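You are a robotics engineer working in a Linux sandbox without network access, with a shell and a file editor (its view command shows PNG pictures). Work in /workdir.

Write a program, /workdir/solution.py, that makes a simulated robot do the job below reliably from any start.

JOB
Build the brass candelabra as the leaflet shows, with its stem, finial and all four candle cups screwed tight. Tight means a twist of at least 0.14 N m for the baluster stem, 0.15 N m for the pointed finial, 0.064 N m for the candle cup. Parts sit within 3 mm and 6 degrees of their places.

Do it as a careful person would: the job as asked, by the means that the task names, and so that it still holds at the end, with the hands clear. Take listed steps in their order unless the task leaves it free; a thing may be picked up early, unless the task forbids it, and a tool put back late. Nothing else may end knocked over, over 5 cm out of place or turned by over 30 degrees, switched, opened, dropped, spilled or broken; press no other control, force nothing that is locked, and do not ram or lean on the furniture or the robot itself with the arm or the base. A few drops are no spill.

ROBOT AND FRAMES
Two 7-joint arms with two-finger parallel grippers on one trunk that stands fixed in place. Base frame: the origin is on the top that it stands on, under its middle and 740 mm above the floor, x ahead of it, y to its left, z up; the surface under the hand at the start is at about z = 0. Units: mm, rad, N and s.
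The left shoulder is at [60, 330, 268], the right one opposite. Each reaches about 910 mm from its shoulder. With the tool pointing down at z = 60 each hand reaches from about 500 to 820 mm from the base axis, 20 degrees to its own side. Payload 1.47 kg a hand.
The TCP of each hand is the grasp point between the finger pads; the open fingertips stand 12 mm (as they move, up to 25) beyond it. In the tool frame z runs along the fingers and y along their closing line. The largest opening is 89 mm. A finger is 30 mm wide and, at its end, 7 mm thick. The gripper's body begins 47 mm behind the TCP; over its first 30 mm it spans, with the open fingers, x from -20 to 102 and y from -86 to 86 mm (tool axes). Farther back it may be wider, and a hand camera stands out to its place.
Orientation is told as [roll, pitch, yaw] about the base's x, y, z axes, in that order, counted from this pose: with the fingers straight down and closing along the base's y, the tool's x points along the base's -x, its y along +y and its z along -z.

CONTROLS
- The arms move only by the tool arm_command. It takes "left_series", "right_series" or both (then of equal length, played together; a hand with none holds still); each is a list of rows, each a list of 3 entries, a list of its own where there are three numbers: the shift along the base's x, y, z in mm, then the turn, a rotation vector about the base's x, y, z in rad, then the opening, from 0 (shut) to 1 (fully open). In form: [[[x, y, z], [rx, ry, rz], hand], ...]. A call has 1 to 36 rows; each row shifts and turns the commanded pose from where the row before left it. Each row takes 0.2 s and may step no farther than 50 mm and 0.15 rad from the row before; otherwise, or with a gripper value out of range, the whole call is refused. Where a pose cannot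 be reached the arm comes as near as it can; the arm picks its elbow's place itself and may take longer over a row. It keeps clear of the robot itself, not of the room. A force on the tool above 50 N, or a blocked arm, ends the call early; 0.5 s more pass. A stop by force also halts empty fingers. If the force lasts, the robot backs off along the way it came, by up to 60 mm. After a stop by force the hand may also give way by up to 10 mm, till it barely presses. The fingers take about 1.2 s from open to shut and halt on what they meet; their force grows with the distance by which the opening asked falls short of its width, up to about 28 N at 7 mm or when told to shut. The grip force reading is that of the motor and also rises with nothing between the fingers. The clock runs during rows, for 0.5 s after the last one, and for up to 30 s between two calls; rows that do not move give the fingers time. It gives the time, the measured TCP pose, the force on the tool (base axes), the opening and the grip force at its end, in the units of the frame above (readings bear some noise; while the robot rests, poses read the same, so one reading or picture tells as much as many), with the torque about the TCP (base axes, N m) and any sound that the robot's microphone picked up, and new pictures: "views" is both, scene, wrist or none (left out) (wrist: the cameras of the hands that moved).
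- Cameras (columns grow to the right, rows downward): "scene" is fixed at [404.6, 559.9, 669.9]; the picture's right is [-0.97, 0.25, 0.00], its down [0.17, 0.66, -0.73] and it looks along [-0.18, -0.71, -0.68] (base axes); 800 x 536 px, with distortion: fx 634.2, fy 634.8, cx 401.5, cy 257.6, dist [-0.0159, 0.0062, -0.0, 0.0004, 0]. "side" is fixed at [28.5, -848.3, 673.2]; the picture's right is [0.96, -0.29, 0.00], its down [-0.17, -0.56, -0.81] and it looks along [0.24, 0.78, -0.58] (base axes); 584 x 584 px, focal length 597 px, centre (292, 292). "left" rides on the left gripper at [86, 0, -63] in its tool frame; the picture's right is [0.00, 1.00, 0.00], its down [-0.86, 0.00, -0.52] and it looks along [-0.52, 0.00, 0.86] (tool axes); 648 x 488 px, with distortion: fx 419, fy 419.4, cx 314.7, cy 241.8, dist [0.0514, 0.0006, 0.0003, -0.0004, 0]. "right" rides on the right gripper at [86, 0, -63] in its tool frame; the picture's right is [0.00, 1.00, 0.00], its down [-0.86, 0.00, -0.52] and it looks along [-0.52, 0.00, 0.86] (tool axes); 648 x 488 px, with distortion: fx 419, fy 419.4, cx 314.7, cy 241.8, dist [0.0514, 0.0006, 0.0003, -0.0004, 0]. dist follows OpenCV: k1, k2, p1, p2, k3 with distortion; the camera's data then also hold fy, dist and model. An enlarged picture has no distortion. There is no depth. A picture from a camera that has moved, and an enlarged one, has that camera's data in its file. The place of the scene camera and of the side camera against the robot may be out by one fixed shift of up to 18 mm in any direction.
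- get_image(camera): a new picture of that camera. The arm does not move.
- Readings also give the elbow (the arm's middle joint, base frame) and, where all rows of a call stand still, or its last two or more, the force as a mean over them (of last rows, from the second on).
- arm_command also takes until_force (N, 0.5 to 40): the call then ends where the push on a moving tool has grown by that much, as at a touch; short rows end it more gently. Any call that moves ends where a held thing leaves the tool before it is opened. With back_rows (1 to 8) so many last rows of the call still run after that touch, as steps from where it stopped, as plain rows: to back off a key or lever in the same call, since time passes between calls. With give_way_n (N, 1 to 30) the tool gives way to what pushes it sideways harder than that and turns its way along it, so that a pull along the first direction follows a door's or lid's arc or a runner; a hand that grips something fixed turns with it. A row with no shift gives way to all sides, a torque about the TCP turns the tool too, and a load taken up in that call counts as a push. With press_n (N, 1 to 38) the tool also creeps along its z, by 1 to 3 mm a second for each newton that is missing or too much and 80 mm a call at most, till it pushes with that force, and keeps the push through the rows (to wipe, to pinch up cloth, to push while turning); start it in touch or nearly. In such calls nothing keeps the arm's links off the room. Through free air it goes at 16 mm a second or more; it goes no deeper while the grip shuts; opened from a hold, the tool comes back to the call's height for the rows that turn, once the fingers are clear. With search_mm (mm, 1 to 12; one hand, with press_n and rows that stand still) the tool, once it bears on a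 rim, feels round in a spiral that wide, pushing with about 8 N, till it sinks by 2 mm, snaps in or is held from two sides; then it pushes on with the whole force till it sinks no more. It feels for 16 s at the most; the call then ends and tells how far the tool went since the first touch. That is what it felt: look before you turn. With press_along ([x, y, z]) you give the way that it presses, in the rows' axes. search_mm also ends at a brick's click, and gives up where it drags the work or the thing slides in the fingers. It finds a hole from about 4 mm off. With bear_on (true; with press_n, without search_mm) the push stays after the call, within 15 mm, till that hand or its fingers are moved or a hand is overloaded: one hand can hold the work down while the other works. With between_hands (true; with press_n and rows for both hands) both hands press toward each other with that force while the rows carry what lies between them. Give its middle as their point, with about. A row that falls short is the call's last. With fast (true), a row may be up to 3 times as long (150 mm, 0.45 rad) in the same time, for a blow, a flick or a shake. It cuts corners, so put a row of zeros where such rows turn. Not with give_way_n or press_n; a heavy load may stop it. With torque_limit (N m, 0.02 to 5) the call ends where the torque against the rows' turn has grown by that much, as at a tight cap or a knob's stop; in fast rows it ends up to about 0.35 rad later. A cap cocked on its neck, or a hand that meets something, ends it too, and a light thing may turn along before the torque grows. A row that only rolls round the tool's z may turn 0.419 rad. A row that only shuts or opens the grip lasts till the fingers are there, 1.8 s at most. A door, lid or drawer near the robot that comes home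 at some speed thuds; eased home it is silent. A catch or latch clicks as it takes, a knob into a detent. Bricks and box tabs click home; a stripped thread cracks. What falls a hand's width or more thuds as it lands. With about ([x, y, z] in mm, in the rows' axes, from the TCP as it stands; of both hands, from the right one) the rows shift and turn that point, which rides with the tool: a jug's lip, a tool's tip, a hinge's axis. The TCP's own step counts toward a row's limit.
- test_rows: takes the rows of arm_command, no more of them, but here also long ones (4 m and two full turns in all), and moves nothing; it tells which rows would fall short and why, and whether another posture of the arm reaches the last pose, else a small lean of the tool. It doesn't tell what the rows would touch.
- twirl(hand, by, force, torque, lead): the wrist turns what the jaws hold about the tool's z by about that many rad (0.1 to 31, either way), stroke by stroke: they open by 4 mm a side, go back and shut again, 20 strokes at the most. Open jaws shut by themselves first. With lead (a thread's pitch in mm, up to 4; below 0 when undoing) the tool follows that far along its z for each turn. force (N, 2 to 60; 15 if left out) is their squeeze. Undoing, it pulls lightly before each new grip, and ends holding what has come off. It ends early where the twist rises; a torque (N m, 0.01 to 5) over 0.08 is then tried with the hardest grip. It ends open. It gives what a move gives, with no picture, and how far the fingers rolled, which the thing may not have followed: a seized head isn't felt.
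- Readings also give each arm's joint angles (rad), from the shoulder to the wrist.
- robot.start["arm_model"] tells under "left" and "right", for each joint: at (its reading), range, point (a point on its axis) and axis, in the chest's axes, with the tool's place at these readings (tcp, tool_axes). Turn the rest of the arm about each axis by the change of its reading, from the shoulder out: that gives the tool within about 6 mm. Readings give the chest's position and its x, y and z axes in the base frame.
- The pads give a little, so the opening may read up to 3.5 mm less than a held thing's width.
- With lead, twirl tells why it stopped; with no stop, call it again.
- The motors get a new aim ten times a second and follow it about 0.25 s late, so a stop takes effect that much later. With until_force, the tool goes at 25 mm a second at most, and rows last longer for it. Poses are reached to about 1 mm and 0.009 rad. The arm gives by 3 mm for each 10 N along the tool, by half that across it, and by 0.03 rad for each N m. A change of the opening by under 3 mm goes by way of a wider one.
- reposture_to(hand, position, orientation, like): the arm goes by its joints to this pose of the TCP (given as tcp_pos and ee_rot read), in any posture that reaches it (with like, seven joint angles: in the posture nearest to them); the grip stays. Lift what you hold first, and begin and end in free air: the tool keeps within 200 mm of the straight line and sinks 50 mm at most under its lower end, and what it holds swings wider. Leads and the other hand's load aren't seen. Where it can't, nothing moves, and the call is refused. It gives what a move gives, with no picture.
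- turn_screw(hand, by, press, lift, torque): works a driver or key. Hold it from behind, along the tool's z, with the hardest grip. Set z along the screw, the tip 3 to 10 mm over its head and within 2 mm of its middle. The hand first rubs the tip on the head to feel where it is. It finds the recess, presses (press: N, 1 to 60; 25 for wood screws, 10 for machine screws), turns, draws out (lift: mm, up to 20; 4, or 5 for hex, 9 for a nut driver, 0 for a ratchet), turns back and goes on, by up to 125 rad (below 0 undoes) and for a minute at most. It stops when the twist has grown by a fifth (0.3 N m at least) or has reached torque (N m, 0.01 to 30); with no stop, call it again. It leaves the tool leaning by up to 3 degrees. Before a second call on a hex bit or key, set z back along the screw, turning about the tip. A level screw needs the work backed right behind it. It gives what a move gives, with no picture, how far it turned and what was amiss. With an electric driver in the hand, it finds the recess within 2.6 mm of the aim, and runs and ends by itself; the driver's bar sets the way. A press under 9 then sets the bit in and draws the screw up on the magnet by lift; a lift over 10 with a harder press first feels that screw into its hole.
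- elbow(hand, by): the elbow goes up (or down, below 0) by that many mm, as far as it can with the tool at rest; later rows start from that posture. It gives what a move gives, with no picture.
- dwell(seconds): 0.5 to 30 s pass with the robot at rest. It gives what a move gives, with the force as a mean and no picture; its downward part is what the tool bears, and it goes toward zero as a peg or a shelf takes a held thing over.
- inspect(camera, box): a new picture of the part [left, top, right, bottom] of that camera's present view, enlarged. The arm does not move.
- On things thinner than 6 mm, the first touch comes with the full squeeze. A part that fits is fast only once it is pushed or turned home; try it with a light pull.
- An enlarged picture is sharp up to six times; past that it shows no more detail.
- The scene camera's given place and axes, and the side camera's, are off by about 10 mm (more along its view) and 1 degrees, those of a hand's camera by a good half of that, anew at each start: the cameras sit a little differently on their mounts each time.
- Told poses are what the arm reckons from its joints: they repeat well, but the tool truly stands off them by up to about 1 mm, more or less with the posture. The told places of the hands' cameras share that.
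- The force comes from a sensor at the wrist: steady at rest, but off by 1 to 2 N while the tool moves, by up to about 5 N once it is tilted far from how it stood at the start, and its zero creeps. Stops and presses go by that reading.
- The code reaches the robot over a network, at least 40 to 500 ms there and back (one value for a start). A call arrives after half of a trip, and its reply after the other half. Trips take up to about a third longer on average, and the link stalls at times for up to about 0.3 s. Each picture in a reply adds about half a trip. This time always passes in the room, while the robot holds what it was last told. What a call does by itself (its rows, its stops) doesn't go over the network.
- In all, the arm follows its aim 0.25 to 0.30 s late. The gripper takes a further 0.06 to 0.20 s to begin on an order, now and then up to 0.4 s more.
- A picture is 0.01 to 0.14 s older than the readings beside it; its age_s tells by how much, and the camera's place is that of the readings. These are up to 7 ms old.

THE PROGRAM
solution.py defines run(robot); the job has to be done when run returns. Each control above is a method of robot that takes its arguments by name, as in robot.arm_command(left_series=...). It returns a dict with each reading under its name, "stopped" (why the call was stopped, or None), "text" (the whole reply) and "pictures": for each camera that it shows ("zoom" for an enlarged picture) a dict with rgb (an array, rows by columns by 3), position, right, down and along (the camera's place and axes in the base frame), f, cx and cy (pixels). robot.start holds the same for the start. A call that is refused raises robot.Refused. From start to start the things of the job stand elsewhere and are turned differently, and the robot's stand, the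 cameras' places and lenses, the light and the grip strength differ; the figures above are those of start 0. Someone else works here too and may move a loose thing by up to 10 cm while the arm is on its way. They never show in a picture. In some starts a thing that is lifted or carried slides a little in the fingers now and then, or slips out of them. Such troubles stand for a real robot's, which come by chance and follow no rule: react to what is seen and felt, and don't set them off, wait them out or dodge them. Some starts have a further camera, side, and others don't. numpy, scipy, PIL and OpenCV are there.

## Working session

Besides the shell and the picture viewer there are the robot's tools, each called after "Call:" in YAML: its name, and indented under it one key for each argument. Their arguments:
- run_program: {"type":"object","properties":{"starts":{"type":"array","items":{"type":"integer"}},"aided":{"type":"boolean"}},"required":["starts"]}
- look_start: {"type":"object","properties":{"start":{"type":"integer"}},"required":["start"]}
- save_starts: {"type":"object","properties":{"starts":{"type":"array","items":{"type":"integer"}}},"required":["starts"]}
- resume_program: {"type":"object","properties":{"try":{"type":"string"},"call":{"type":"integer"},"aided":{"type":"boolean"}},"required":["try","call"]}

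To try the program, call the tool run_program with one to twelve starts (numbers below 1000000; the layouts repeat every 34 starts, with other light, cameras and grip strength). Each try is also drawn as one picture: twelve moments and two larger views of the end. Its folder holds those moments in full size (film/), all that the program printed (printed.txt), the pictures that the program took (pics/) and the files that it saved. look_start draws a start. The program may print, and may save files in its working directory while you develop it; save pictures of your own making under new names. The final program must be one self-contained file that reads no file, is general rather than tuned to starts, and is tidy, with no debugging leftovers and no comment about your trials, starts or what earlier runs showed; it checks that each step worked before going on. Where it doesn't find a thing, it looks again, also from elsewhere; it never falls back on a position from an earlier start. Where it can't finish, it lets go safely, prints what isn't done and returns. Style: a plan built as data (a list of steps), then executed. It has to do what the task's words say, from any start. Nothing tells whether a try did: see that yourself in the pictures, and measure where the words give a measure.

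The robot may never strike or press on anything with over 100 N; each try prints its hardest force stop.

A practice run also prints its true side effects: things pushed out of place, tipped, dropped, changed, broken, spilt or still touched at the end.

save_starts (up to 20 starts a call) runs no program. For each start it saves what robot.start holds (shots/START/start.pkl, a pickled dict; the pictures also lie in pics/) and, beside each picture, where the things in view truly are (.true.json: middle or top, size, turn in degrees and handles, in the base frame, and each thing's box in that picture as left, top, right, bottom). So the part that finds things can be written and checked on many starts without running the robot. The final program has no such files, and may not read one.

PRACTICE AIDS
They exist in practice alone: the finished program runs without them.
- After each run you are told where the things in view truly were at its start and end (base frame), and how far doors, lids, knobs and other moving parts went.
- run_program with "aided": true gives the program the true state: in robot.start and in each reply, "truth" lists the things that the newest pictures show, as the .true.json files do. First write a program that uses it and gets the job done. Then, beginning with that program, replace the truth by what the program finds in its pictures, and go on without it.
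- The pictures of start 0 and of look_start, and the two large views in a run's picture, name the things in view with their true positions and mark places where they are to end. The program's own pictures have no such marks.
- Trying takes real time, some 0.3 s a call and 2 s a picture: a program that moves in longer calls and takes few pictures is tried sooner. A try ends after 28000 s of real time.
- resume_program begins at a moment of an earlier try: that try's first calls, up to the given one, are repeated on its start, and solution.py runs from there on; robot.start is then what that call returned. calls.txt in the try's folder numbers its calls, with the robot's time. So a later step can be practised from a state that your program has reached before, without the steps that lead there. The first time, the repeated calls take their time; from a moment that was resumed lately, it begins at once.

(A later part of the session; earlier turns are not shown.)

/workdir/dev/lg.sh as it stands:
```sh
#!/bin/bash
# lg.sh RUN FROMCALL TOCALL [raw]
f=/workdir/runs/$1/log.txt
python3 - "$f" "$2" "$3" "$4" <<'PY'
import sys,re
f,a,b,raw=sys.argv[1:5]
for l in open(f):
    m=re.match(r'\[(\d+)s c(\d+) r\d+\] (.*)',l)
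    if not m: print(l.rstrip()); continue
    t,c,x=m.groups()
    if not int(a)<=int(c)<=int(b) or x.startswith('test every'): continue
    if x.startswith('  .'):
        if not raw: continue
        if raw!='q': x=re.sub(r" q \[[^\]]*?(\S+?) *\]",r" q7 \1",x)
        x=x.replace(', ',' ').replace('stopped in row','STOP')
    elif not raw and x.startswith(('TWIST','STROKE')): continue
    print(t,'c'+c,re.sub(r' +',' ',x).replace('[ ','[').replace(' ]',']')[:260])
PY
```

```bash
cd /workdir; dev/lg.sh 016_start157 0 900 | grep -v "test \|refused\|FIT" | cut -c1-160 | head -150
```

```text
590 c0 STEP ('mount', 'arm', 1)
591 c1 PICK arm [307. 126. 29.] tilt 0 pinch 0 cost 1.1 fetch r[286. 111. 47.] lean 0 c0.0 bring r[306. -47. 186.] lean 0 c1.1
618 c15 BRING r[306. -47. 187.] lean 0 c1.1
623 c17 SETBACK mount ('arm', 1) the arm has slipped out of the fingers
748 c94 STOCK 16 [('pan', [216, -270, 20], 0, 0.25), ('pan', [213, -191, 21], 0, 0.24), ('pan', [296, -268, 20], 0, 0.23), ('pan', [294, -188, 20], 0, 0.22), ('
748 c94 PICK arm [328. 64. 9.] tilt 79 pinch 4 cost 7.3 fetch l[309. 96. 29.] lean 1 c0.1 bring l[498. 477. 29.] lean 3 c5.5
794 c107 BRING l[497. 477. 29.] lean 3 c5.5
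803 c112 HOLD 4 arm at [495.01 394.14 58.64] moved [-0.05 -0.06 0.78] [-0.43 0.39 0.43] support 0.31
817 c117 PICK arm [501. 440. 8.] tilt 82 pinch 3 cost 1.5 fetch l[491. 391. 26.] lean 0 c0.2 bring l[359. 43. 304.] lean 82 c1.3
842 c130 BRING l[359. 43. 305.] lean 82 c1.3
851 c135 HOLD 6 arm at [342.92 26.29 330.73] moved [0.65 0.01 0.94] [0.07 -0.28 -0.2] support 0.47
853 c136 PICK arm [370. 0. 335.] tilt 0 pinch 0 cost 1.2 fetch r[352. 19. 352.] lean 0 c0.0 bring r[299. -49. 186.] lean 0 c1.1
879 c151 BRING r[299. -48. 186.] lean 0 c1.5
888 c157 HOLD 8 arm at [294.64 -37.69 213.44] moved [0.05 0.13 -0.76] [-0.35 -0.02 -0.02] support 0.43
901 c166 SINK 14.1 [-0.5 -0.4 0.] [0.01 -0.48]
905 c167 SINK -0.6 [0.5 -0.5 1.6] [0.01 -0.38]
913 c174 SEAT arm [-0.73 0.59 0.11] 1.6 0.46
913 c174 STEP ('mount', 'arm', 2)
915 c175 PICK arm [164. 65. 29.] tilt 1 pinch 0 cost 1.2 fetch r[174. 89. 47.] lean 1 c0.0 bring r[316. -8. 186.] lean 0 c1.2
936 c188 BRING r[316. -8. 186.] lean 0 c1.1
944 c193 HOLD 14 arm at [305.03 -13.05 210.16] moved [0.15 0.09 0.15] [-0.28 -1. -0.29] support 0.3
960 c202 SINK 16.8 [-0.1 -0.8 1.3] [0.56 0.51]
962 c203 SINK 16.6 [-0.2 -0.8 1.7] [0.56 0.41]
967 c206 SINK 17.0 [0.3 -0.2 1.1] [-0.16 0.56]
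969 c207 SINK 16.5 [0.4 -0.6 1.] [-0.16 0.26]
973 c210 SINK 18.3 [-0.1 0. 1.4] [0.33 0.61]
975 c211 SINK 18.2 [0.4 -0.2 1.5] [0.43 0.71]
980 c214 SINK 16.5 [1.3 0.4 0.6] [1.12 -0.09]
982 c215 SINK 16.2 [2.5 1.1 -0.5] [1.22 -0.19]
987 c218 SINK 16.0 [2.1 1.5 -0.3] [1.3 0.92]
990 c219 SINK 2.8 [1.6 2. -1.8] [1. 1.02]
992 c220 SINK 1.3 [0. 0. -0.9] [1. 1.02]
1000 c227 SEAT arm [-0.07 0.29 -0.83] 1.4 0.43
1000 c227 STEP ('mount', 'arm', 3)
1002 c228 PICK arm [129. 207. 29.] tilt 1 pinch 0 cost 6.6 fetch l[114. 210. 44.] lean 30 c1.8 bring l[486. 448. 44.] lean 30 c3.3
1036 c242 BRING l[487. 448. 45.] lean 30 c3.3
1047 c247 HOLD 20 arm at [466.25 458.64 54.61] moved [-0.34 0.02 1.38] [0.04 0.47 0.2] support 0.48
1057 c252 PICK arm [500. 440. 29.] tilt 0 pinch 0 cost 1.2 fetch l[478. 453. 47.] lean 0 c0.0 bring l[258. -33. 186.] lean 0 c1.1
1078 c265 BRING l[258. -33. 185.] lean 0 c1.2
1084 c270 HOLD 22 arm at [269. -27.59 210.56] moved [0.05 -0.06 0.06] [-0. -1.66 -0.22] support 0.37
1099 c279 SINK 0.5 [-0.1 0.6 1.7] [0.44 -0.54]
1107 c286 SEAT arm [0.9 -0.15 0.16] 1.3 0.45
1107 c286 STEP ('mount', 'arm', 4)
1109 c287 PICK arm [473. 313. 12.] tilt 94 pinch 3 cost 2.6 fetch l[423. 317. 36.] lean 2 c0.0 bring l[413. -1. 300.] lean 94 c1.3
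1132 c300 BRING l[414. -1. 300.] lean 94 c1.3
1144 c308 HOLD 28 arm at [401.52 -21.04 331.13] moved [-0.85 -0.03 1.31] [-0.11 -0.36 0.63] support 0.47
1146 c309 PICK arm [370. 1. 335.] tilt 0 pinch 0 cost 1.1 fetch r[392. -12. 353.] lean 0 c0.0 bring r[276. 8. 186.] lean 0 c1.1
1172 c324 BRING r[276. 8. 186.] lean 0 c1.1
1182 c331 HOLD 30 arm at [281.3 -4.14 211.14] moved [0.14 -0.11 0.18] [0.19 -0.05 0.11] support 0.39
1197 c340 SINK -0.8 [-0.3 -0.2 2.1] [-0.02 0.31]
1205 c347 SEAT arm [0.23 -0.3 -0.17] 1.2 0.45
1205 c347 STEP ('mount', 'arm', 4)
1207 c348 PICK arm [340. 2. 166.] tilt 1 pinch 0 cost 2.1 fetch r[317. -8. 184.] lean 1 c0.1 bring r[316. -8. 186.] lean 0 c1.2
1232 c361 BRING r[317. -8. 186.] lean 0 c1.0
1237 c366 HOLD 36 arm at [304.11 -13.76 210.7] moved [-0.05 -0.08 -0.48] [-0.16 -1.21 -0.5] support 0.24
1256 c375 SINK 0.4 [-0.7 0. 0.8] [-0.22 -0.43]
1264 c382 SEAT arm [0.03 -0.27 -0.98] 1.3 0.43
1264 c382 STEP ('mount', 'arm', 4)
1266 c383 PICK arm [235. -43. 168.] tilt 1 pinch 0 cost 2.3 fetch r[258. -33. 186.] lean 1 c0.3 bring r[258. -33. 185.] lean 0 c1.2
1290 c396 BRING r[258. -33. 185.] lean 0 c1.1
1294 c401 HOLD 42 arm at [268.69 -28.05 210.53] moved [0.16 0.11 -0.26] [-0.03 -1.07 0.1] support 0.37
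1307 c410 SINK 14.6 [-0.1 -0.5 -0.6] [0.02 -0.35]
1310 c411 SINK 0.1 [-0.3 -0.6 1.] [0.02 -0.25]
1319 c418 SEAT arm [0.39 0.37 0.03] 1.1 0.4
1319 c418 STEP ('mount', 'arm', 4)
1321 c419 PICK arm [265. 32. 167.] tilt 1 pinch 0 cost 2.4 fetch l[274. 9. 185.] lean 1 c0.2 bring l[275. 8. 185.] lean 0 c1.2
1347 c433 BRING l[275. 8. 185.] lean 0 c1.3
1352 c438 HOLD 48 arm at [278.66 -2.34 211.96] moved [-0.01 0.05 -0.87] [0.19 -1.24 -0.4] support 0.33
1372 c447 SINK -0.0 [0.1 0.1 1.9] [0.16 -0.23]
1380 c454 SEAT arm [0.32 -0.54 0.13] 1.5 0.45
1380 c454 STEP ('mount', 'arm', 4)
1382 c455 PICK arm [311. -74. 167.] tilt 2 pinch 0 cost 2.2 fetch r[301. -51. 185.] lean 2 c0.2 bring r[301. -50. 186.] lean 0 c1.1
1408 c469 BRING r[301. -50. 186.] lean 0 c1.1
1413 c474 HOLD 54 arm at [295.97 -38.99 212.09] moved [-0.12 0.1 -1.81] [-0.58 -0.78 0.13] support 0.43
1427 c483 SINK -0.9 [0.2 -0.3 1.2] [-0.14 0.47]
1435 c490 SEAT arm [-0.51 0.47 -0.18] 1.5 0.45
1435 c490 STEP ('mount', 'arm', 4)
1437 c491 PICK arm [340. 2. 166.] tilt 1 pinch 0 cost 2.3 fetch r[317. -8. 184.] lean 1 c0.2 bring r[316. -8. 186.] lean 0 c1.1
1459 c504 BRING r[317. -8. 185.] lean 0 c1.1
1464 c509 HOLD 60 arm at [305.29 -13.97 212.08] moved [0.04 -0.13 -1.69] [0.42 -1.43 0.32] support 0.23
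1481 c518 SINK 14.6 [-0.3 -0.2 0.] [0.04 0.08]
1484 c519 SINK -0.4 [0. -0.4 1.3] [0.34 -0.12]
1492 c526 SEAT arm [-0.13 0.08 -1.01] 1.3 0.45
1492 c526 STEP ('mount', 'arm', 4)
1494 c527 PICK arm [234. -42. 167.] tilt 1 pinch 0 cost 2.5 fetch r[258. -33. 185.] lean 1 c0.3 bring r[258. -33. 185.] lean 0 c1.3
1518 c540 BRING r[258. -33. 186.] lean 0 c1.1
1522 c545 HOLD 66 arm at [269.15 -28.47 210.46] moved [0.04 0.08 -0.41] [-0.1 -1.44 0.1] support 0.32
1541 c554 SINK 0.1 [-0.3 0.1 1.4] [0.21 -0.05]
1549 c561 SEAT arm [0.27 0.31 -0.01] 1.3 0.41
```

```bash
cd /workdir && dev/lg.sh 016_start157 9 18 q | cut -c1-330; grep -h "slipped" runs/01[2456]*/log.txt | cut -c1-100; grep -l "slipped" runs/01[2456]*/log.txt
```

```text
606 c9  . r [284.9 110.0 176.8] [-0. -0. 0.62] F [-0.3 0.2 0.5] T [-0.02 -0.04 -0.02] g 22.4 q [0.81 0.14 0.3 2.03 -0.05 0.97 -2.62] right joints allow a turn about the tool's z of: [5.76 -0.349]
606 c10 FIT 1 arm at [275.84 104.09 0.25] moved [0.07 0.54 0.] [0.25 0.2 0.16] support 0.45
612 c11  . r [285.6 110.1 81.7] [0. -0.01 0.62] F [-0.2 -0.1 0.1] T [0.03 -0.02 -0.03] g 22.4 q [0.88 0.29 0.23 2.14 -0.1 0.72 -2.6] right joints allow a turn about the tool's z of: [6.283 -0.524]
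614 c12  . r [285.6 112.2 46.8] [0. -0. 0.63] F [-0.6 -0.2 0.5] T [0.04 -0.08 -0.02] g 22.4 q [0.88 0.37 0.22 2.14 -0.13 0.64 -2.58] right joints allow a turn about the tool's z of: [6.283 -1.047]
615 c13  . r [286.1 110.9 47.2] [0. -0.01 0.62] F [0.0 -0.1 0.2] T [0.03 0.0 -0.03] g 22.4 q [0.89 0.37 0.21 2.15 -0.14 0.63 -2.56] right joints allow a turn about the tool's z of: [6.283 -1.047]
617 c14  . r [286.1 110.6 47.1] [0.01 -0.02 0.62] F [-0.2 0.3 0.3] T [0.05 0.0 -0.01] g 12.0 q [0.88 0.36 0.21 2.16 -0.13 0.61 -2.57] right joints allow a turn about the tool's z of: [6.283 -1.047]
618 c15  . r [286.0 110.5 66.7] [0.01 -0.02 0.62] F [-0.5 -0.1 -0.7] T [0.01 -0.04 -0.03] g 12.0 q [0.87 0.32 0.23 2.15 -0.12 0.66 -2.58] right joints allow a turn about the tool's z of: [6.283 -0.524]
618 c15 BRING r[306. -47. 187.] lean 0 c1.1
621 c16  . r [285.1 111.3 300.1] [0.01 -0.03 0.62] F [-0.5 0.1 3.4] T [-0.01 -0.05 -0.04] g 0.0 q [0.81 0.03 0.29 1.81 -0.02 1.27 -2.65] right joints allow a turn about the tool's z of: [5.585 -0.349] STOP 7 (right hand): the held thing left the tool; the commanded po
623 c17  . r [284.3 109.7 294.4] [0.01 -0.02 0.62] F [-0.4 0.1 -0.1] T [0.0 -0.04 -0.03] g 0.0 q [0.81 0.04 0.29 1.81 -0.02 1.27 -2.65]
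623 c17 SETBACK mount ('arm', 1) the arm has slipped out of the fingers
624 c18  . r [284.3 109.7 294.4] [0.01 -0.02 0.62] F [-0.5 0.1 -0.2] T [0.0 -0.07 -0.02] g 14.1 q [0.81 0.04 0.29 1.81 -0.02 1.27 -2.65] right joints allow a turn about the tool's z of: [5.585 -0.349]
[364s c216 r567] SETBACK stand_foot () the foot has slipped out of the fingers
[928s c606 r1324] SETBACK mount ('arm', 1) the arm has slipped out of the fingers
[2824s c1931 r4055] SETBACK mount ('cup', 4) the cup has slipped out of the fingers
[1544s c842 r2180] SETBACK mount ('pan', 3) the pan has slipped out of the fingers
[2104s c830 r3024] SETBACK mount ('arm', 2) the arm has slipped out of the fingers
[623s c17 r46] SETBACK mount ('arm', 1) the arm has slipped out of the fingers
runs/014_start145/log.txt
runs/014_start146/log.txt
runs/014_start157/log.txt
runs/015_start157/log.txt
runs/016_start157/log.txt
```

```bash
cd /workdir && for r in 015 016; do grep -B1 "BRING" runs/${r}_start157/log.txt | grep -o " g [0-9.]* " | tr -d '\n'; echo; done; grep -h -B3 "slipped" runs/014_start14[56]/log.txt runs/014_start157/log.txt | grep -v test | sed -E 's/ q \[[^]]*\]//; s/(right|left) joints allow[^]]*\]//; s/stops so far[^N]*N//' | cut -c1-220
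```

```text
 g 12.0  g 12.0  g 12.0  g 12.0  g 8.0  g 12.0  g 12.0  g 12.0  g 12.0  g 12.0  g 12.0  g 12.0  g 8.0  g 12.0  g 12.0  g 20.3  g 8.0  g 12.0  g 12.0  g 12.0  g 12.0  g 20.0  g 12.0  g 12.0  g 12.0  g 8.0  g 12.0 
 g 12.0  g 20.0  g 8.0  g 12.0  g 12.0  g 12.0  g 12.0  g 8.0  g 12.0  g 12.0  g 12.0  g 12.0  g 12.0  g 12.0  g 12.0 
[362s c215 r564]   . l [201.5, 40.2, 86.1] [ 0.    0.52 -0.55] F [0.5, -1.1, -0.6] T [0.16, 0.13, -0.07] g 0.0  stopped in row 11 (left hand): the held thing left the tool; the commanded pose is now the measured one
[364s c216 r567]   . l [200.7, 39.9, 86.2] [ 0.    0.52 -0.56] F [-0.4, -1.3, -1.1] T [0.19, 0.08, -0.08] g 0.0
[364s c216 r567] SETBACK stand_foot () the foot has slipped out of the fingers
--
[924s c604 r1320]   . r [46.9, -816.5, 447.0] [-0.01  0.05  1.56] F [0.0, 8.4, 2.5] T [-1.26, -0.03, 0.08] g 20.4   stopped in row 2 (right hand): the force on the tool passed its limit at 76 N (the readings are from aft
[926s c605 r1322]   . l [292.2, 211.7, 289.1] [-0.01  0.01  2.62] F [0.2, -0.3, 0.5] T [0.04, 0.03, 0.01] g 0.0   stopped in row 7 (left hand): the held thing left the tool; the commanded pose is now the measured one
[928s c606 r1324]   . l [291.3, 212.3, 286.3] [-0.01 -0.    2.62] F [-0.1, -0.1, 0.0] T [0.0, -0.03, 0.02] g 0.0 
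[928s c606 r1324] SETBACK mount ('arm', 1) the arm has slipped out of the fingers
--
[2821s c1929 r4053] BRING r[400.  81.  45.] lean 0 c0.1
[2822s c1930 r4054]   . r [402.4, 142.3, 112.1] [-0.01 -0.02  1.55] F [-0.6, 1.2, 2.8] T [-0.17, -0.1, 0.07] g 0.0   stopped in row 3 (right hand): the held thing left the tool; the commanded pose is now the measured one
[2824s c1931 r4055]   . r [401.4, 140.3, 108.8] [-0.01 -0.01  1.55] F [-0.3, 0.4, -0.6] T [-0.04, -0.04, 0.03] g 0.0 
[2824s c1931 r4055] SETBACK mount ('cup', 4) the cup has slipped out of the fingers
--
[1541s c840 r2177] BRING l[205. -57. 208.] lean 0 c0.0
[1542s c841 r2178]   . l [296.4, -270.5, 61.1] [-0.    0.    2.37] F [0.2, 0.2, 0.4] T [-0.03, 0.04, -0.01] g 0.0  stopped in row 1 (left hand): the held thing left the tool; the commanded pose is now the measured one
[1544s c842 r2180]   . l [296.4, -270.3, 61.0] [-0.    0.    2.37] F [-0.4, 0.7, 0.0] T [-0.11, -0.05, 0.0] g 0.0
[1544s c842 r2180] SETBACK mount ('pan', 3) the pan has slipped out of the fingers
```

```bash
cd /workdir && ls && wc -l src/* && python3 dev/build.py && wc -l solution.py && cat dev/build.py
```

```text
dev
pics
runs
shots
solution.py
src
start0
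view
    89 src/a_head.py
    88 src/b_shapes.py
    78 src/c_kin.py
   166 src/d_view.py
    82 src/e_fit.py
   187 src/f_find.py
    63 src/g_ground.py
   178 src/h_hand.py
   295 src/i_plan.py
   205 src/j_bench.py
   274 src/k_handle.py
   342 src/l_build.py
  2047 total
2088 lines
2088 solution.py
import glob,sys,re
src=''.join(open(f).read() for f in sorted(glob.glob('/workdir/src/*.py')))
if 'final' in sys.argv:
    src=''.join(l for l in src.splitlines(True) if not l.rstrip().endswith('# DEV'))
    src=re.sub(r'\n{4,}','\n\n\n',src).rstrip()+'\n'
else: src+=open('/workdir/dev/hooks.py').read()
compile(src,'s','exec'); open('/workdir/solution.py','w').write(src); print(len(src.splitlines()),'lines')
if 'resume' in sys.argv:
    src+=open('/workdir/dev/resume_hook.py').read()+'\n'+sys.argv[2]+'\n'
    compile(src,'s','exec'); open('/workdir/solution.py','w').write(src)
```

Call:
run_program:
  starts: [78,62,68,75,85,101]

```text
start 78: the program ran to its end; ended at 3555 s after 2090 calls; force stops 0; side effects: none; picture: runs/017_start78/film.png
truly, at the start (base frame, mm): candelabra foot middle [234.0, 281.0, 24.0], turned 161.0 degrees; arm hub middle [427.0, 287.0, 9.0], turned 17.0 degrees; scroll arm middle [117.0, 562.0, 28.0], turned 36.0 degrees; drip pan middle [204.0, 101.0, 21.0], turned -82.0 degrees; scroll arm middle [125.0, 439.0, 28.0], turned -30.0 degrees; drip pan middle [215.0, 21.0, 21.0], turned -82.0 degrees; scroll arm middle [378.0, 278.0, 12.0], turned -59.0 degrees; drip pan middle [283.0, 111.0, 21.0], turned -82.0 degrees; scroll arm middle [284.0, 477.0, 36.0], turned -18.0 degrees; drip pan middle [294.0, 32.0, 21.0], turned -82.0 degrees; baluster stem middle [462.0, 548.0, 68.0], turned 24.0 degrees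; pointed finial middle [471.0, 197.0, 34.0], turned 40.0 degrees; candle cup middle [446.0, 83.0, 21.0], turned 179.0 degrees; candle cup middle [358.0, 43.0, 21.0], turned 175.0 degrees; candle cup middle [509.0, 38.0, 21.0], turned -152.0 degrees; candle cup middle [594.0, 47.0, 21.0], turned 87.0 degrees
truly, at the end (base frame, mm): candelabra foot middle [236.0, 280.0, 24.0], turned 151.0 degrees; arm hub middle [237.0, 280.0, 148.0], turned -109.0 degrees; scroll arm middle [182.0, 299.0, 167.0], turned 161.0 degrees; drip pan middle [208.0, 194.0, 189.0], turned -50.0 degrees; scroll arm middle [255.0, 334.0, 167.0], turned 71.0 degrees; drip pan middle [151.0, 309.0, 189.0], turned 25.0 degrees; scroll arm middle [291.0, 261.0, 167.0], turned -19.0 degrees; drip pan middle [324.0, 250.0, 189.0], turned -139.0 degrees; scroll arm middle [218.0, 226.0, 167.0], turned -109.0 degrees; drip pan middle [266.0, 366.0, 189.0], turned -155.0 degrees; baluster stem middle [236.0, 280.0, 102.0], turned 30.0 degrees; pointed finial middle [236.0, 280.0, 191.0], turned 132.0 degrees; candle cup middle [266.0, 367.0, 206.0], turned -72.0 degrees; candle cup middle [324.0, 250.0, 206.0], turned -30.0 degrees; candle cup middle [207.0, 192.0, 206.0], turned 60.0 degrees; candle cup middle [403.0, -135.0, 14.0], turned -84.0 degrees
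mount('arm', 2): the arm does not go on
mount('cup', 4): there is no way to take the cup there
mount('cup', 4): there is no way to take the cup there
mount('cup', 4): there is no way to take the cup there
mount('cup', 4): there is no way to take the cup there
mount('cup', 4): there is no way to take the cup there
mount('cup', 4): there is no way to take the cup there
mount('cup', 4): there is no way to take the cup there
mount('cup', 4): there is no way to take the cup there
mount('cup', 4): there is no way to take the cup there
mount('cup', 4): the cup has slipped out of the fingers
mount('cup', 4): the cup is no longer where it was
mount('cup', 4): the cup is no longer where it was
mount('cup', 4): there is no way to take the cup there
mount('cup', 4): there is no way to take the cup there
Not done: ('mount', 'cup', 4)

start 62: the program ran to its end; ended at 1946 s after 1141 calls; force stops 0; side effects: none; picture: runs/017_start62/film.png
truly, at the start (base frame, mm): candelabra foot middle [308.0, 197.0, 24.0], turned -78.0 degrees; arm hub middle [433.0, 257.0, 9.0], turned -146.0 degrees; scroll arm middle [146.0, 473.0, 28.0], turned 23.0 degrees; drip pan middle [242.0, 49.0, 21.0], turned -88.0 degrees; scroll arm middle [335.0, 345.0, 28.0], turned -93.0 degrees; drip pan middle [245.0, -31.0, 21.0], turned -88.0 degrees; scroll arm middle [164.0, 207.0, 28.0], turned -152.0 degrees; drip pan middle [322.0, 51.0, 21.0], turned -88.0 degrees; scroll arm middle [305.0, 518.0, 28.0], turned 21.0 degrees; drip pan middle [325.0, -29.0, 21.0], turned -88.0 degrees; baluster stem middle [138.0, 112.0, 68.0], turned -77.0 degrees; pointed finial middle [490.0, 431.0, 34.0], turned -51.0 degrees; candle cup middle [488.0, 60.0, 21.0], turned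 -117.0 degrees; candle cup middle [401.0, 48.0, 21.0], turned 160.0 degrees; candle cup middle [531.0, -62.0, 21.0], turned 109.0 degrees; candle cup middle [430.0, -106.0, 21.0], turned -24.0 degrees
truly, at the end (base frame, mm): candelabra foot middle [309.0, 198.0, 24.0], turned -81.0 degrees; arm hub middle [309.0, 198.0, 148.0], turned 100.0 degrees; scroll arm middle [299.0, 254.0, 167.0], turned 100.0 degrees; drip pan middle [293.0, 289.0, 189.0], turned 96.0 degrees; scroll arm middle [319.0, 141.0, 167.0], turned -80.0 degrees; drip pan middle [325.0, 107.0, 189.0], turned 85.0 degrees; scroll arm middle [366.0, 208.0, 167.0], turned 10.0 degrees; drip pan middle [220.0, 183.0, 189.0], turned 116.0 degrees; scroll arm middle [252.0, 188.0, 167.0], turned -170.0 degrees; drip pan middle [398.0, 213.0, 189.0], turned 54.0 degrees; baluster stem middle [309.0, 198.0, 102.0], turned -35.0 degrees; pointed finial middle [309.0, 198.0, 191.0], turned 163.0 degrees; candle cup middle [325.0, 107.0, 206.0], turned -44.0 degrees; candle cup middle [400.0, 214.0, 206.0], turned -127.0 degrees; candle cup middle [218.0, 182.0, 206.0], turned 32.0 degrees; candle cup middle [293.0, 289.0, 206.0], turned -132.0 degrees
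mount('pan', 3): the pan has slipped out of the fingers
mount('pan', 3): the pan has slipped out of the fingers
The candelabra is built.

start 68: the program ran to its end; ended at 1620 s after 982 calls; force stops 0; side effects: none; picture: runs/017_start68/film.png
truly, at the start (base frame, mm): candelabra foot middle [248.0, -24.0, 24.0], turned -70.0 degrees; arm hub middle [110.0, 70.0, 9.0], turned -174.0 degrees; scroll arm middle [321.0, 180.0, 34.0], turned -48.0 degrees; drip pan middle [166.0, -240.0, 21.0], turned -95.0 degrees; scroll arm middle [102.0, 24.0, 40.0], turned 79.0 degrees; drip pan middle [159.0, -319.0, 21.0], turned -95.0 degrees; scroll arm middle [176.0, 127.0, 28.0], turned -76.0 degrees; drip pan middle [245.0, -247.0, 21.0], turned -95.0 degrees; scroll arm middle [307.0, -131.0, 28.0], turned -4.0 degrees; drip pan middle [238.0, -326.0, 21.0], turned -95.0 degrees; baluster stem middle [471.0, 226.0, 68.0], turned 128.0 degrees; pointed finial middle [219.0, -153.0, 34.0], turned -135.0 degrees; candle cup middle [372.0, -264.0, 21.0], turned 77.0 degrees; candle cup middle [378.0, -326.0, 21.0], turned -44.0 degrees; candle cup middle [397.0, -56.0, 21.0], turned -70.0 degrees; candle cup middle [495.0, -373.0, 21.0], turned -120.0 degrees
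truly, at the end (base frame, mm): candelabra foot middle [262.0, 2.0, 24.0], turned -75.0 degrees; arm hub middle [262.0, 3.0, 148.0], turned -47.0 degrees; scroll arm middle [304.0, 42.0, 167.0], turned 43.0 degrees; drip pan middle [330.0, 65.0, 189.0], turned -167.0 degrees; scroll arm middle [223.0, 45.0, 167.0], turned 133.0 degrees; drip pan middle [326.0, -64.0, 189.0], turned -119.0 degrees; scroll arm middle [301.0, -39.0, 167.0], turned -47.0 degrees; drip pan middle [195.0, -60.0, 189.0], turned -18.0 degrees; scroll arm middle [220.0, -37.0, 167.0], turned -137.0 degrees; drip pan middle [200.0, 69.0, 189.0], turned -151.0 degrees; baluster stem middle [262.0, 2.0, 102.0], turned -100.0 degrees; pointed finial middle [262.0, 2.0, 191.0], turned -71.0 degrees; candle cup middle [195.0, -60.0, 206.0], turned 139.0 degrees; candle cup middle [199.0, 70.0, 206.0], turned 127.0 degrees; candle cup middle [325.0, -64.0, 206.0], turned 69.0 degrees; candle cup middle [330.0, 66.0, 206.0], turned -79.0 degrees
mount('pan', 4): the pan cannot be fitted as it is held
The candelabra is built.

start 75: the program ran to its end; ended at 1681 s after 963 calls; force stops 0; side effects: none; picture: runs/017_start75/film.png
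truly, at the start (base frame, mm): candelabra foot middle [145.0, 68.0, 24.0], turned -90.0 degrees; arm hub middle [353.0, -68.0, 9.0], turned -20.0 degrees; scroll arm middle [391.0, -3.0, 28.0], turned 33.0 degrees; drip pan middle [210.0, -251.0, 21.0], turned -90.0 degrees; scroll arm middle [119.0, -53.0, 28.0], turned 168.0 degrees; drip pan middle [210.0, -331.0, 21.0], turned -90.0 degrees; scroll arm middle [188.0, 241.0, 36.0], turned 117.0 degrees; drip pan middle [290.0, -252.0, 21.0], turned -90.0 degrees; scroll arm middle [336.0, -85.0, 18.0], turned 100.0 degrees; drip pan middle [290.0, -332.0, 21.0], turned -90.0 degrees; baluster stem middle [230.0, -64.0, 68.0], turned 72.0 degrees; pointed finial middle [145.0, -279.0, 34.0], turned -174.0 degrees; candle cup middle [249.0, -169.0, 21.0], turned 16.0 degrees; candle cup middle [407.0, -218.0, 21.0], turned 170.0 degrees; candle cup middle [76.0, -115.0, 21.0], turned -32.0 degrees; candle cup middle [422.0, -159.0, 21.0], turned 44.0 degrees
truly, at the end (base frame, mm): candelabra foot middle [260.0, 62.0, 24.0], turned -92.0 degrees; arm hub middle [260.0, 62.0, 148.0], turned -38.0 degrees; scroll arm middle [225.0, 17.0, 167.0], turned -128.0 degrees; drip pan middle [332.0, 5.0, 189.0], turned -53.0 degrees; scroll arm middle [295.0, 107.0, 167.0], turned 52.0 degrees; drip pan middle [189.0, 118.0, 189.0], turned -173.0 degrees; scroll arm middle [215.0, 98.0, 167.0], turned 142.0 degrees; drip pan middle [316.0, 134.0, 189.0], turned 37.0 degrees; scroll arm middle [305.0, 27.0, 167.0], turned -38.0 degrees; drip pan middle [204.0, -10.0, 189.0], turned 52.0 degrees; baluster stem middle [260.0, 62.0, 102.0], turned -142.0 degrees; pointed finial middle [260.0, 62.0, 191.0], turned -42.0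 degrees; candle cup middle [317.0, 135.0, 206.0], turned 117.0 degrees; candle cup middle [187.0, 119.0, 206.0], turned 43.0 degrees; candle cup middle [203.0, -11.0, 206.0], turned -16.0 degrees; candle cup middle [332.0, 5.0, 206.0], turned 161.0 degrees
The candelabra is built.

start 85: the program ran to its end; ended at 2022 s after 1228 calls; force stops 0; side effects: none; picture: runs/017_start85/film.png
truly, at the start (base frame, mm): candelabra foot middle [322.0, 46.0, 24.0], turned -100.0 degrees; arm hub middle [373.0, -81.0, 9.0], turned 128.0 degrees; scroll arm middle [347.0, -75.0, 17.0], turned 74.0 degrees; drip pan middle [240.0, -170.0, 21.0], turned -90.0 degrees; scroll arm middle [141.0, 21.0, 28.0], turned 6.0 degrees; drip pan middle [240.0, -250.0, 21.0], turned -90.0 degrees; scroll arm middle [352.0, 323.0, 28.0], turned 174.0 degrees; drip pan middle [320.0, -170.0, 21.0], turned -90.0 degrees; scroll arm middle [223.0, 17.0, 28.0], turned -88.0 degrees; drip pan middle [320.0, -250.0, 21.0], turned -90.0 degrees; baluster stem middle [239.0, 153.0, 68.0], turned -71.0 degrees; pointed finial middle [466.0, 148.0, 34.0], turned -18.0 degrees; candle cup middle [451.0, -250.0, 21.0], turned -168.0 degrees; candle cup middle [135.0, -245.0, 21.0], turned 3.0 degrees; candle cup middle [452.0, -326.0, 21.0], turned -72.0 degrees; candle cup middle [168.0, -101.0, 21.0], turned 18.0 degrees
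truly, at the end (base frame, mm): candelabra foot middle [354.0, 66.0, 24.0], turned -100.0 degrees; arm hub middle [355.0, 66.0, 148.0], turned 176.0 degrees; scroll arm middle [358.0, 123.0, 167.0], turned 86.0 degrees; drip pan middle [264.0, 71.0, 189.0], turned -57.0 degrees; scroll arm middle [351.0, 8.0, 167.0], turned -94.0 degrees; drip pan middle [445.0, 59.0, 189.0], turned 155.0 degrees; scroll arm middle [297.0, 69.0, 167.0], turned 176.0 degrees; drip pan middle [361.0, 156.0, 189.0], turned 41.0 degrees; scroll arm middle [412.0, 62.0, 167.0], turned -4.0 degrees; drip pan middle [349.0, -27.0, 189.0], turned 41.0 degrees; baluster stem middle [354.0, 66.0, 102.0], turned 7.0 degrees; pointed finial middle [354.0, 66.0, 191.0], turned -29.0 degrees; candle cup middle [447.0, 60.0, 206.0], turned -54.0 degrees; candle cup middle [263.0, 71.0, 206.0], turned 148.0 degrees; candle cup middle [349.0, -26.0, 206.0], turned 94.0 degrees; candle cup middle [361.0, 158.0, 206.0], turned 31.0 degrees
stand_foot(): the foot has slipped out of the fingers
mount('arm', 3): the arm does not go on
The candelabra is built.

start 101: the program ran to its end; ended at 1592 s after 976 calls; force stops 0; side effects: none; picture: runs/017_start101/film.png
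truly, at the start (base frame, mm): candelabra foot middle [188.0, -68.0, 24.0], turned -66.0 degrees; arm hub middle [461.0, -224.0, 9.0], turned 139.0 degrees; scroll arm middle [171.0, 146.0, 28.0], turned 102.0 degrees; drip pan middle [148.0, -257.0, 21.0], turned -69.0 degrees; scroll arm middle [319.0, 77.0, 28.0], turned -153.0 degrees; drip pan middle [176.0, -332.0, 21.0], turned -69.0 degrees; scroll arm middle [356.0, 258.0, 12.0], turned 114.0 degrees; drip pan middle [223.0, -229.0, 21.0], turned -69.0 degrees; scroll arm middle [468.0, 178.0, 28.0], turned 84.0 degrees; drip pan middle [251.0, -304.0, 21.0], turned -69.0 degrees; baluster stem middle [438.0, 317.0, 68.0], turned -12.0 degrees; pointed finial middle [406.0, -85.0, 34.0], turned 133.0 degrees; candle cup middle [334.0, -80.0, 21.0], turned 89.0 degrees; candle cup middle [509.0, -348.0, 21.0], turned 127.0 degrees; candle cup middle [357.0, -321.0, 21.0], turned 51.0 degrees; candle cup middle [384.0, -181.0, 21.0], turned -57.0 degrees
truly, at the end (base frame, mm): candelabra foot middle [249.0, -69.0, 24.0], turned -75.0 degrees; arm hub middle [249.0, -70.0, 148.0], turned 23.0 degrees; scroll arm middle [302.0, -47.0, 167.0], turned 23.0 degrees; drip pan middle [164.0, -106.0, 189.0], turned 23.0 degrees; scroll arm middle [226.0, -17.0, 167.0], turned 113.0 degrees; drip pan middle [213.0, 14.0, 189.0], turned 7.0 degrees; scroll arm middle [271.0, -123.0, 167.0], turned -67.0 degrees; drip pan middle [285.0, -155.0, 189.0], turned 113.0 degrees; scroll arm middle [196.0, -93.0, 167.0], turned -157.0 degrees; drip pan middle [333.0, -34.0, 189.0], turned 172.0 degrees; baluster stem middle [249.0, -69.0, 102.0], turned -84.0 degrees; pointed finial middle [249.0, -69.0, 191.0],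 turned 100.0 degrees; candle cup middle [334.0, -34.0, 206.0], turned 153.0 degrees; candle cup middle [212.0, 15.0, 206.0], turned -162.0 degrees; candle cup middle [164.0, -107.0, 206.0], turned 48.0 degrees; candle cup middle [285.0, -155.0, 206.0], turned -160.0 degrees
mount('pan', 2): the hand met something on its way to the pan
mount('pan', 3): the left hand did not get there (stopped in row 2 (left hand): the arm was blocked (arm near the other arm); the commanded pose is now the measured one)
The candelabra is built.
```

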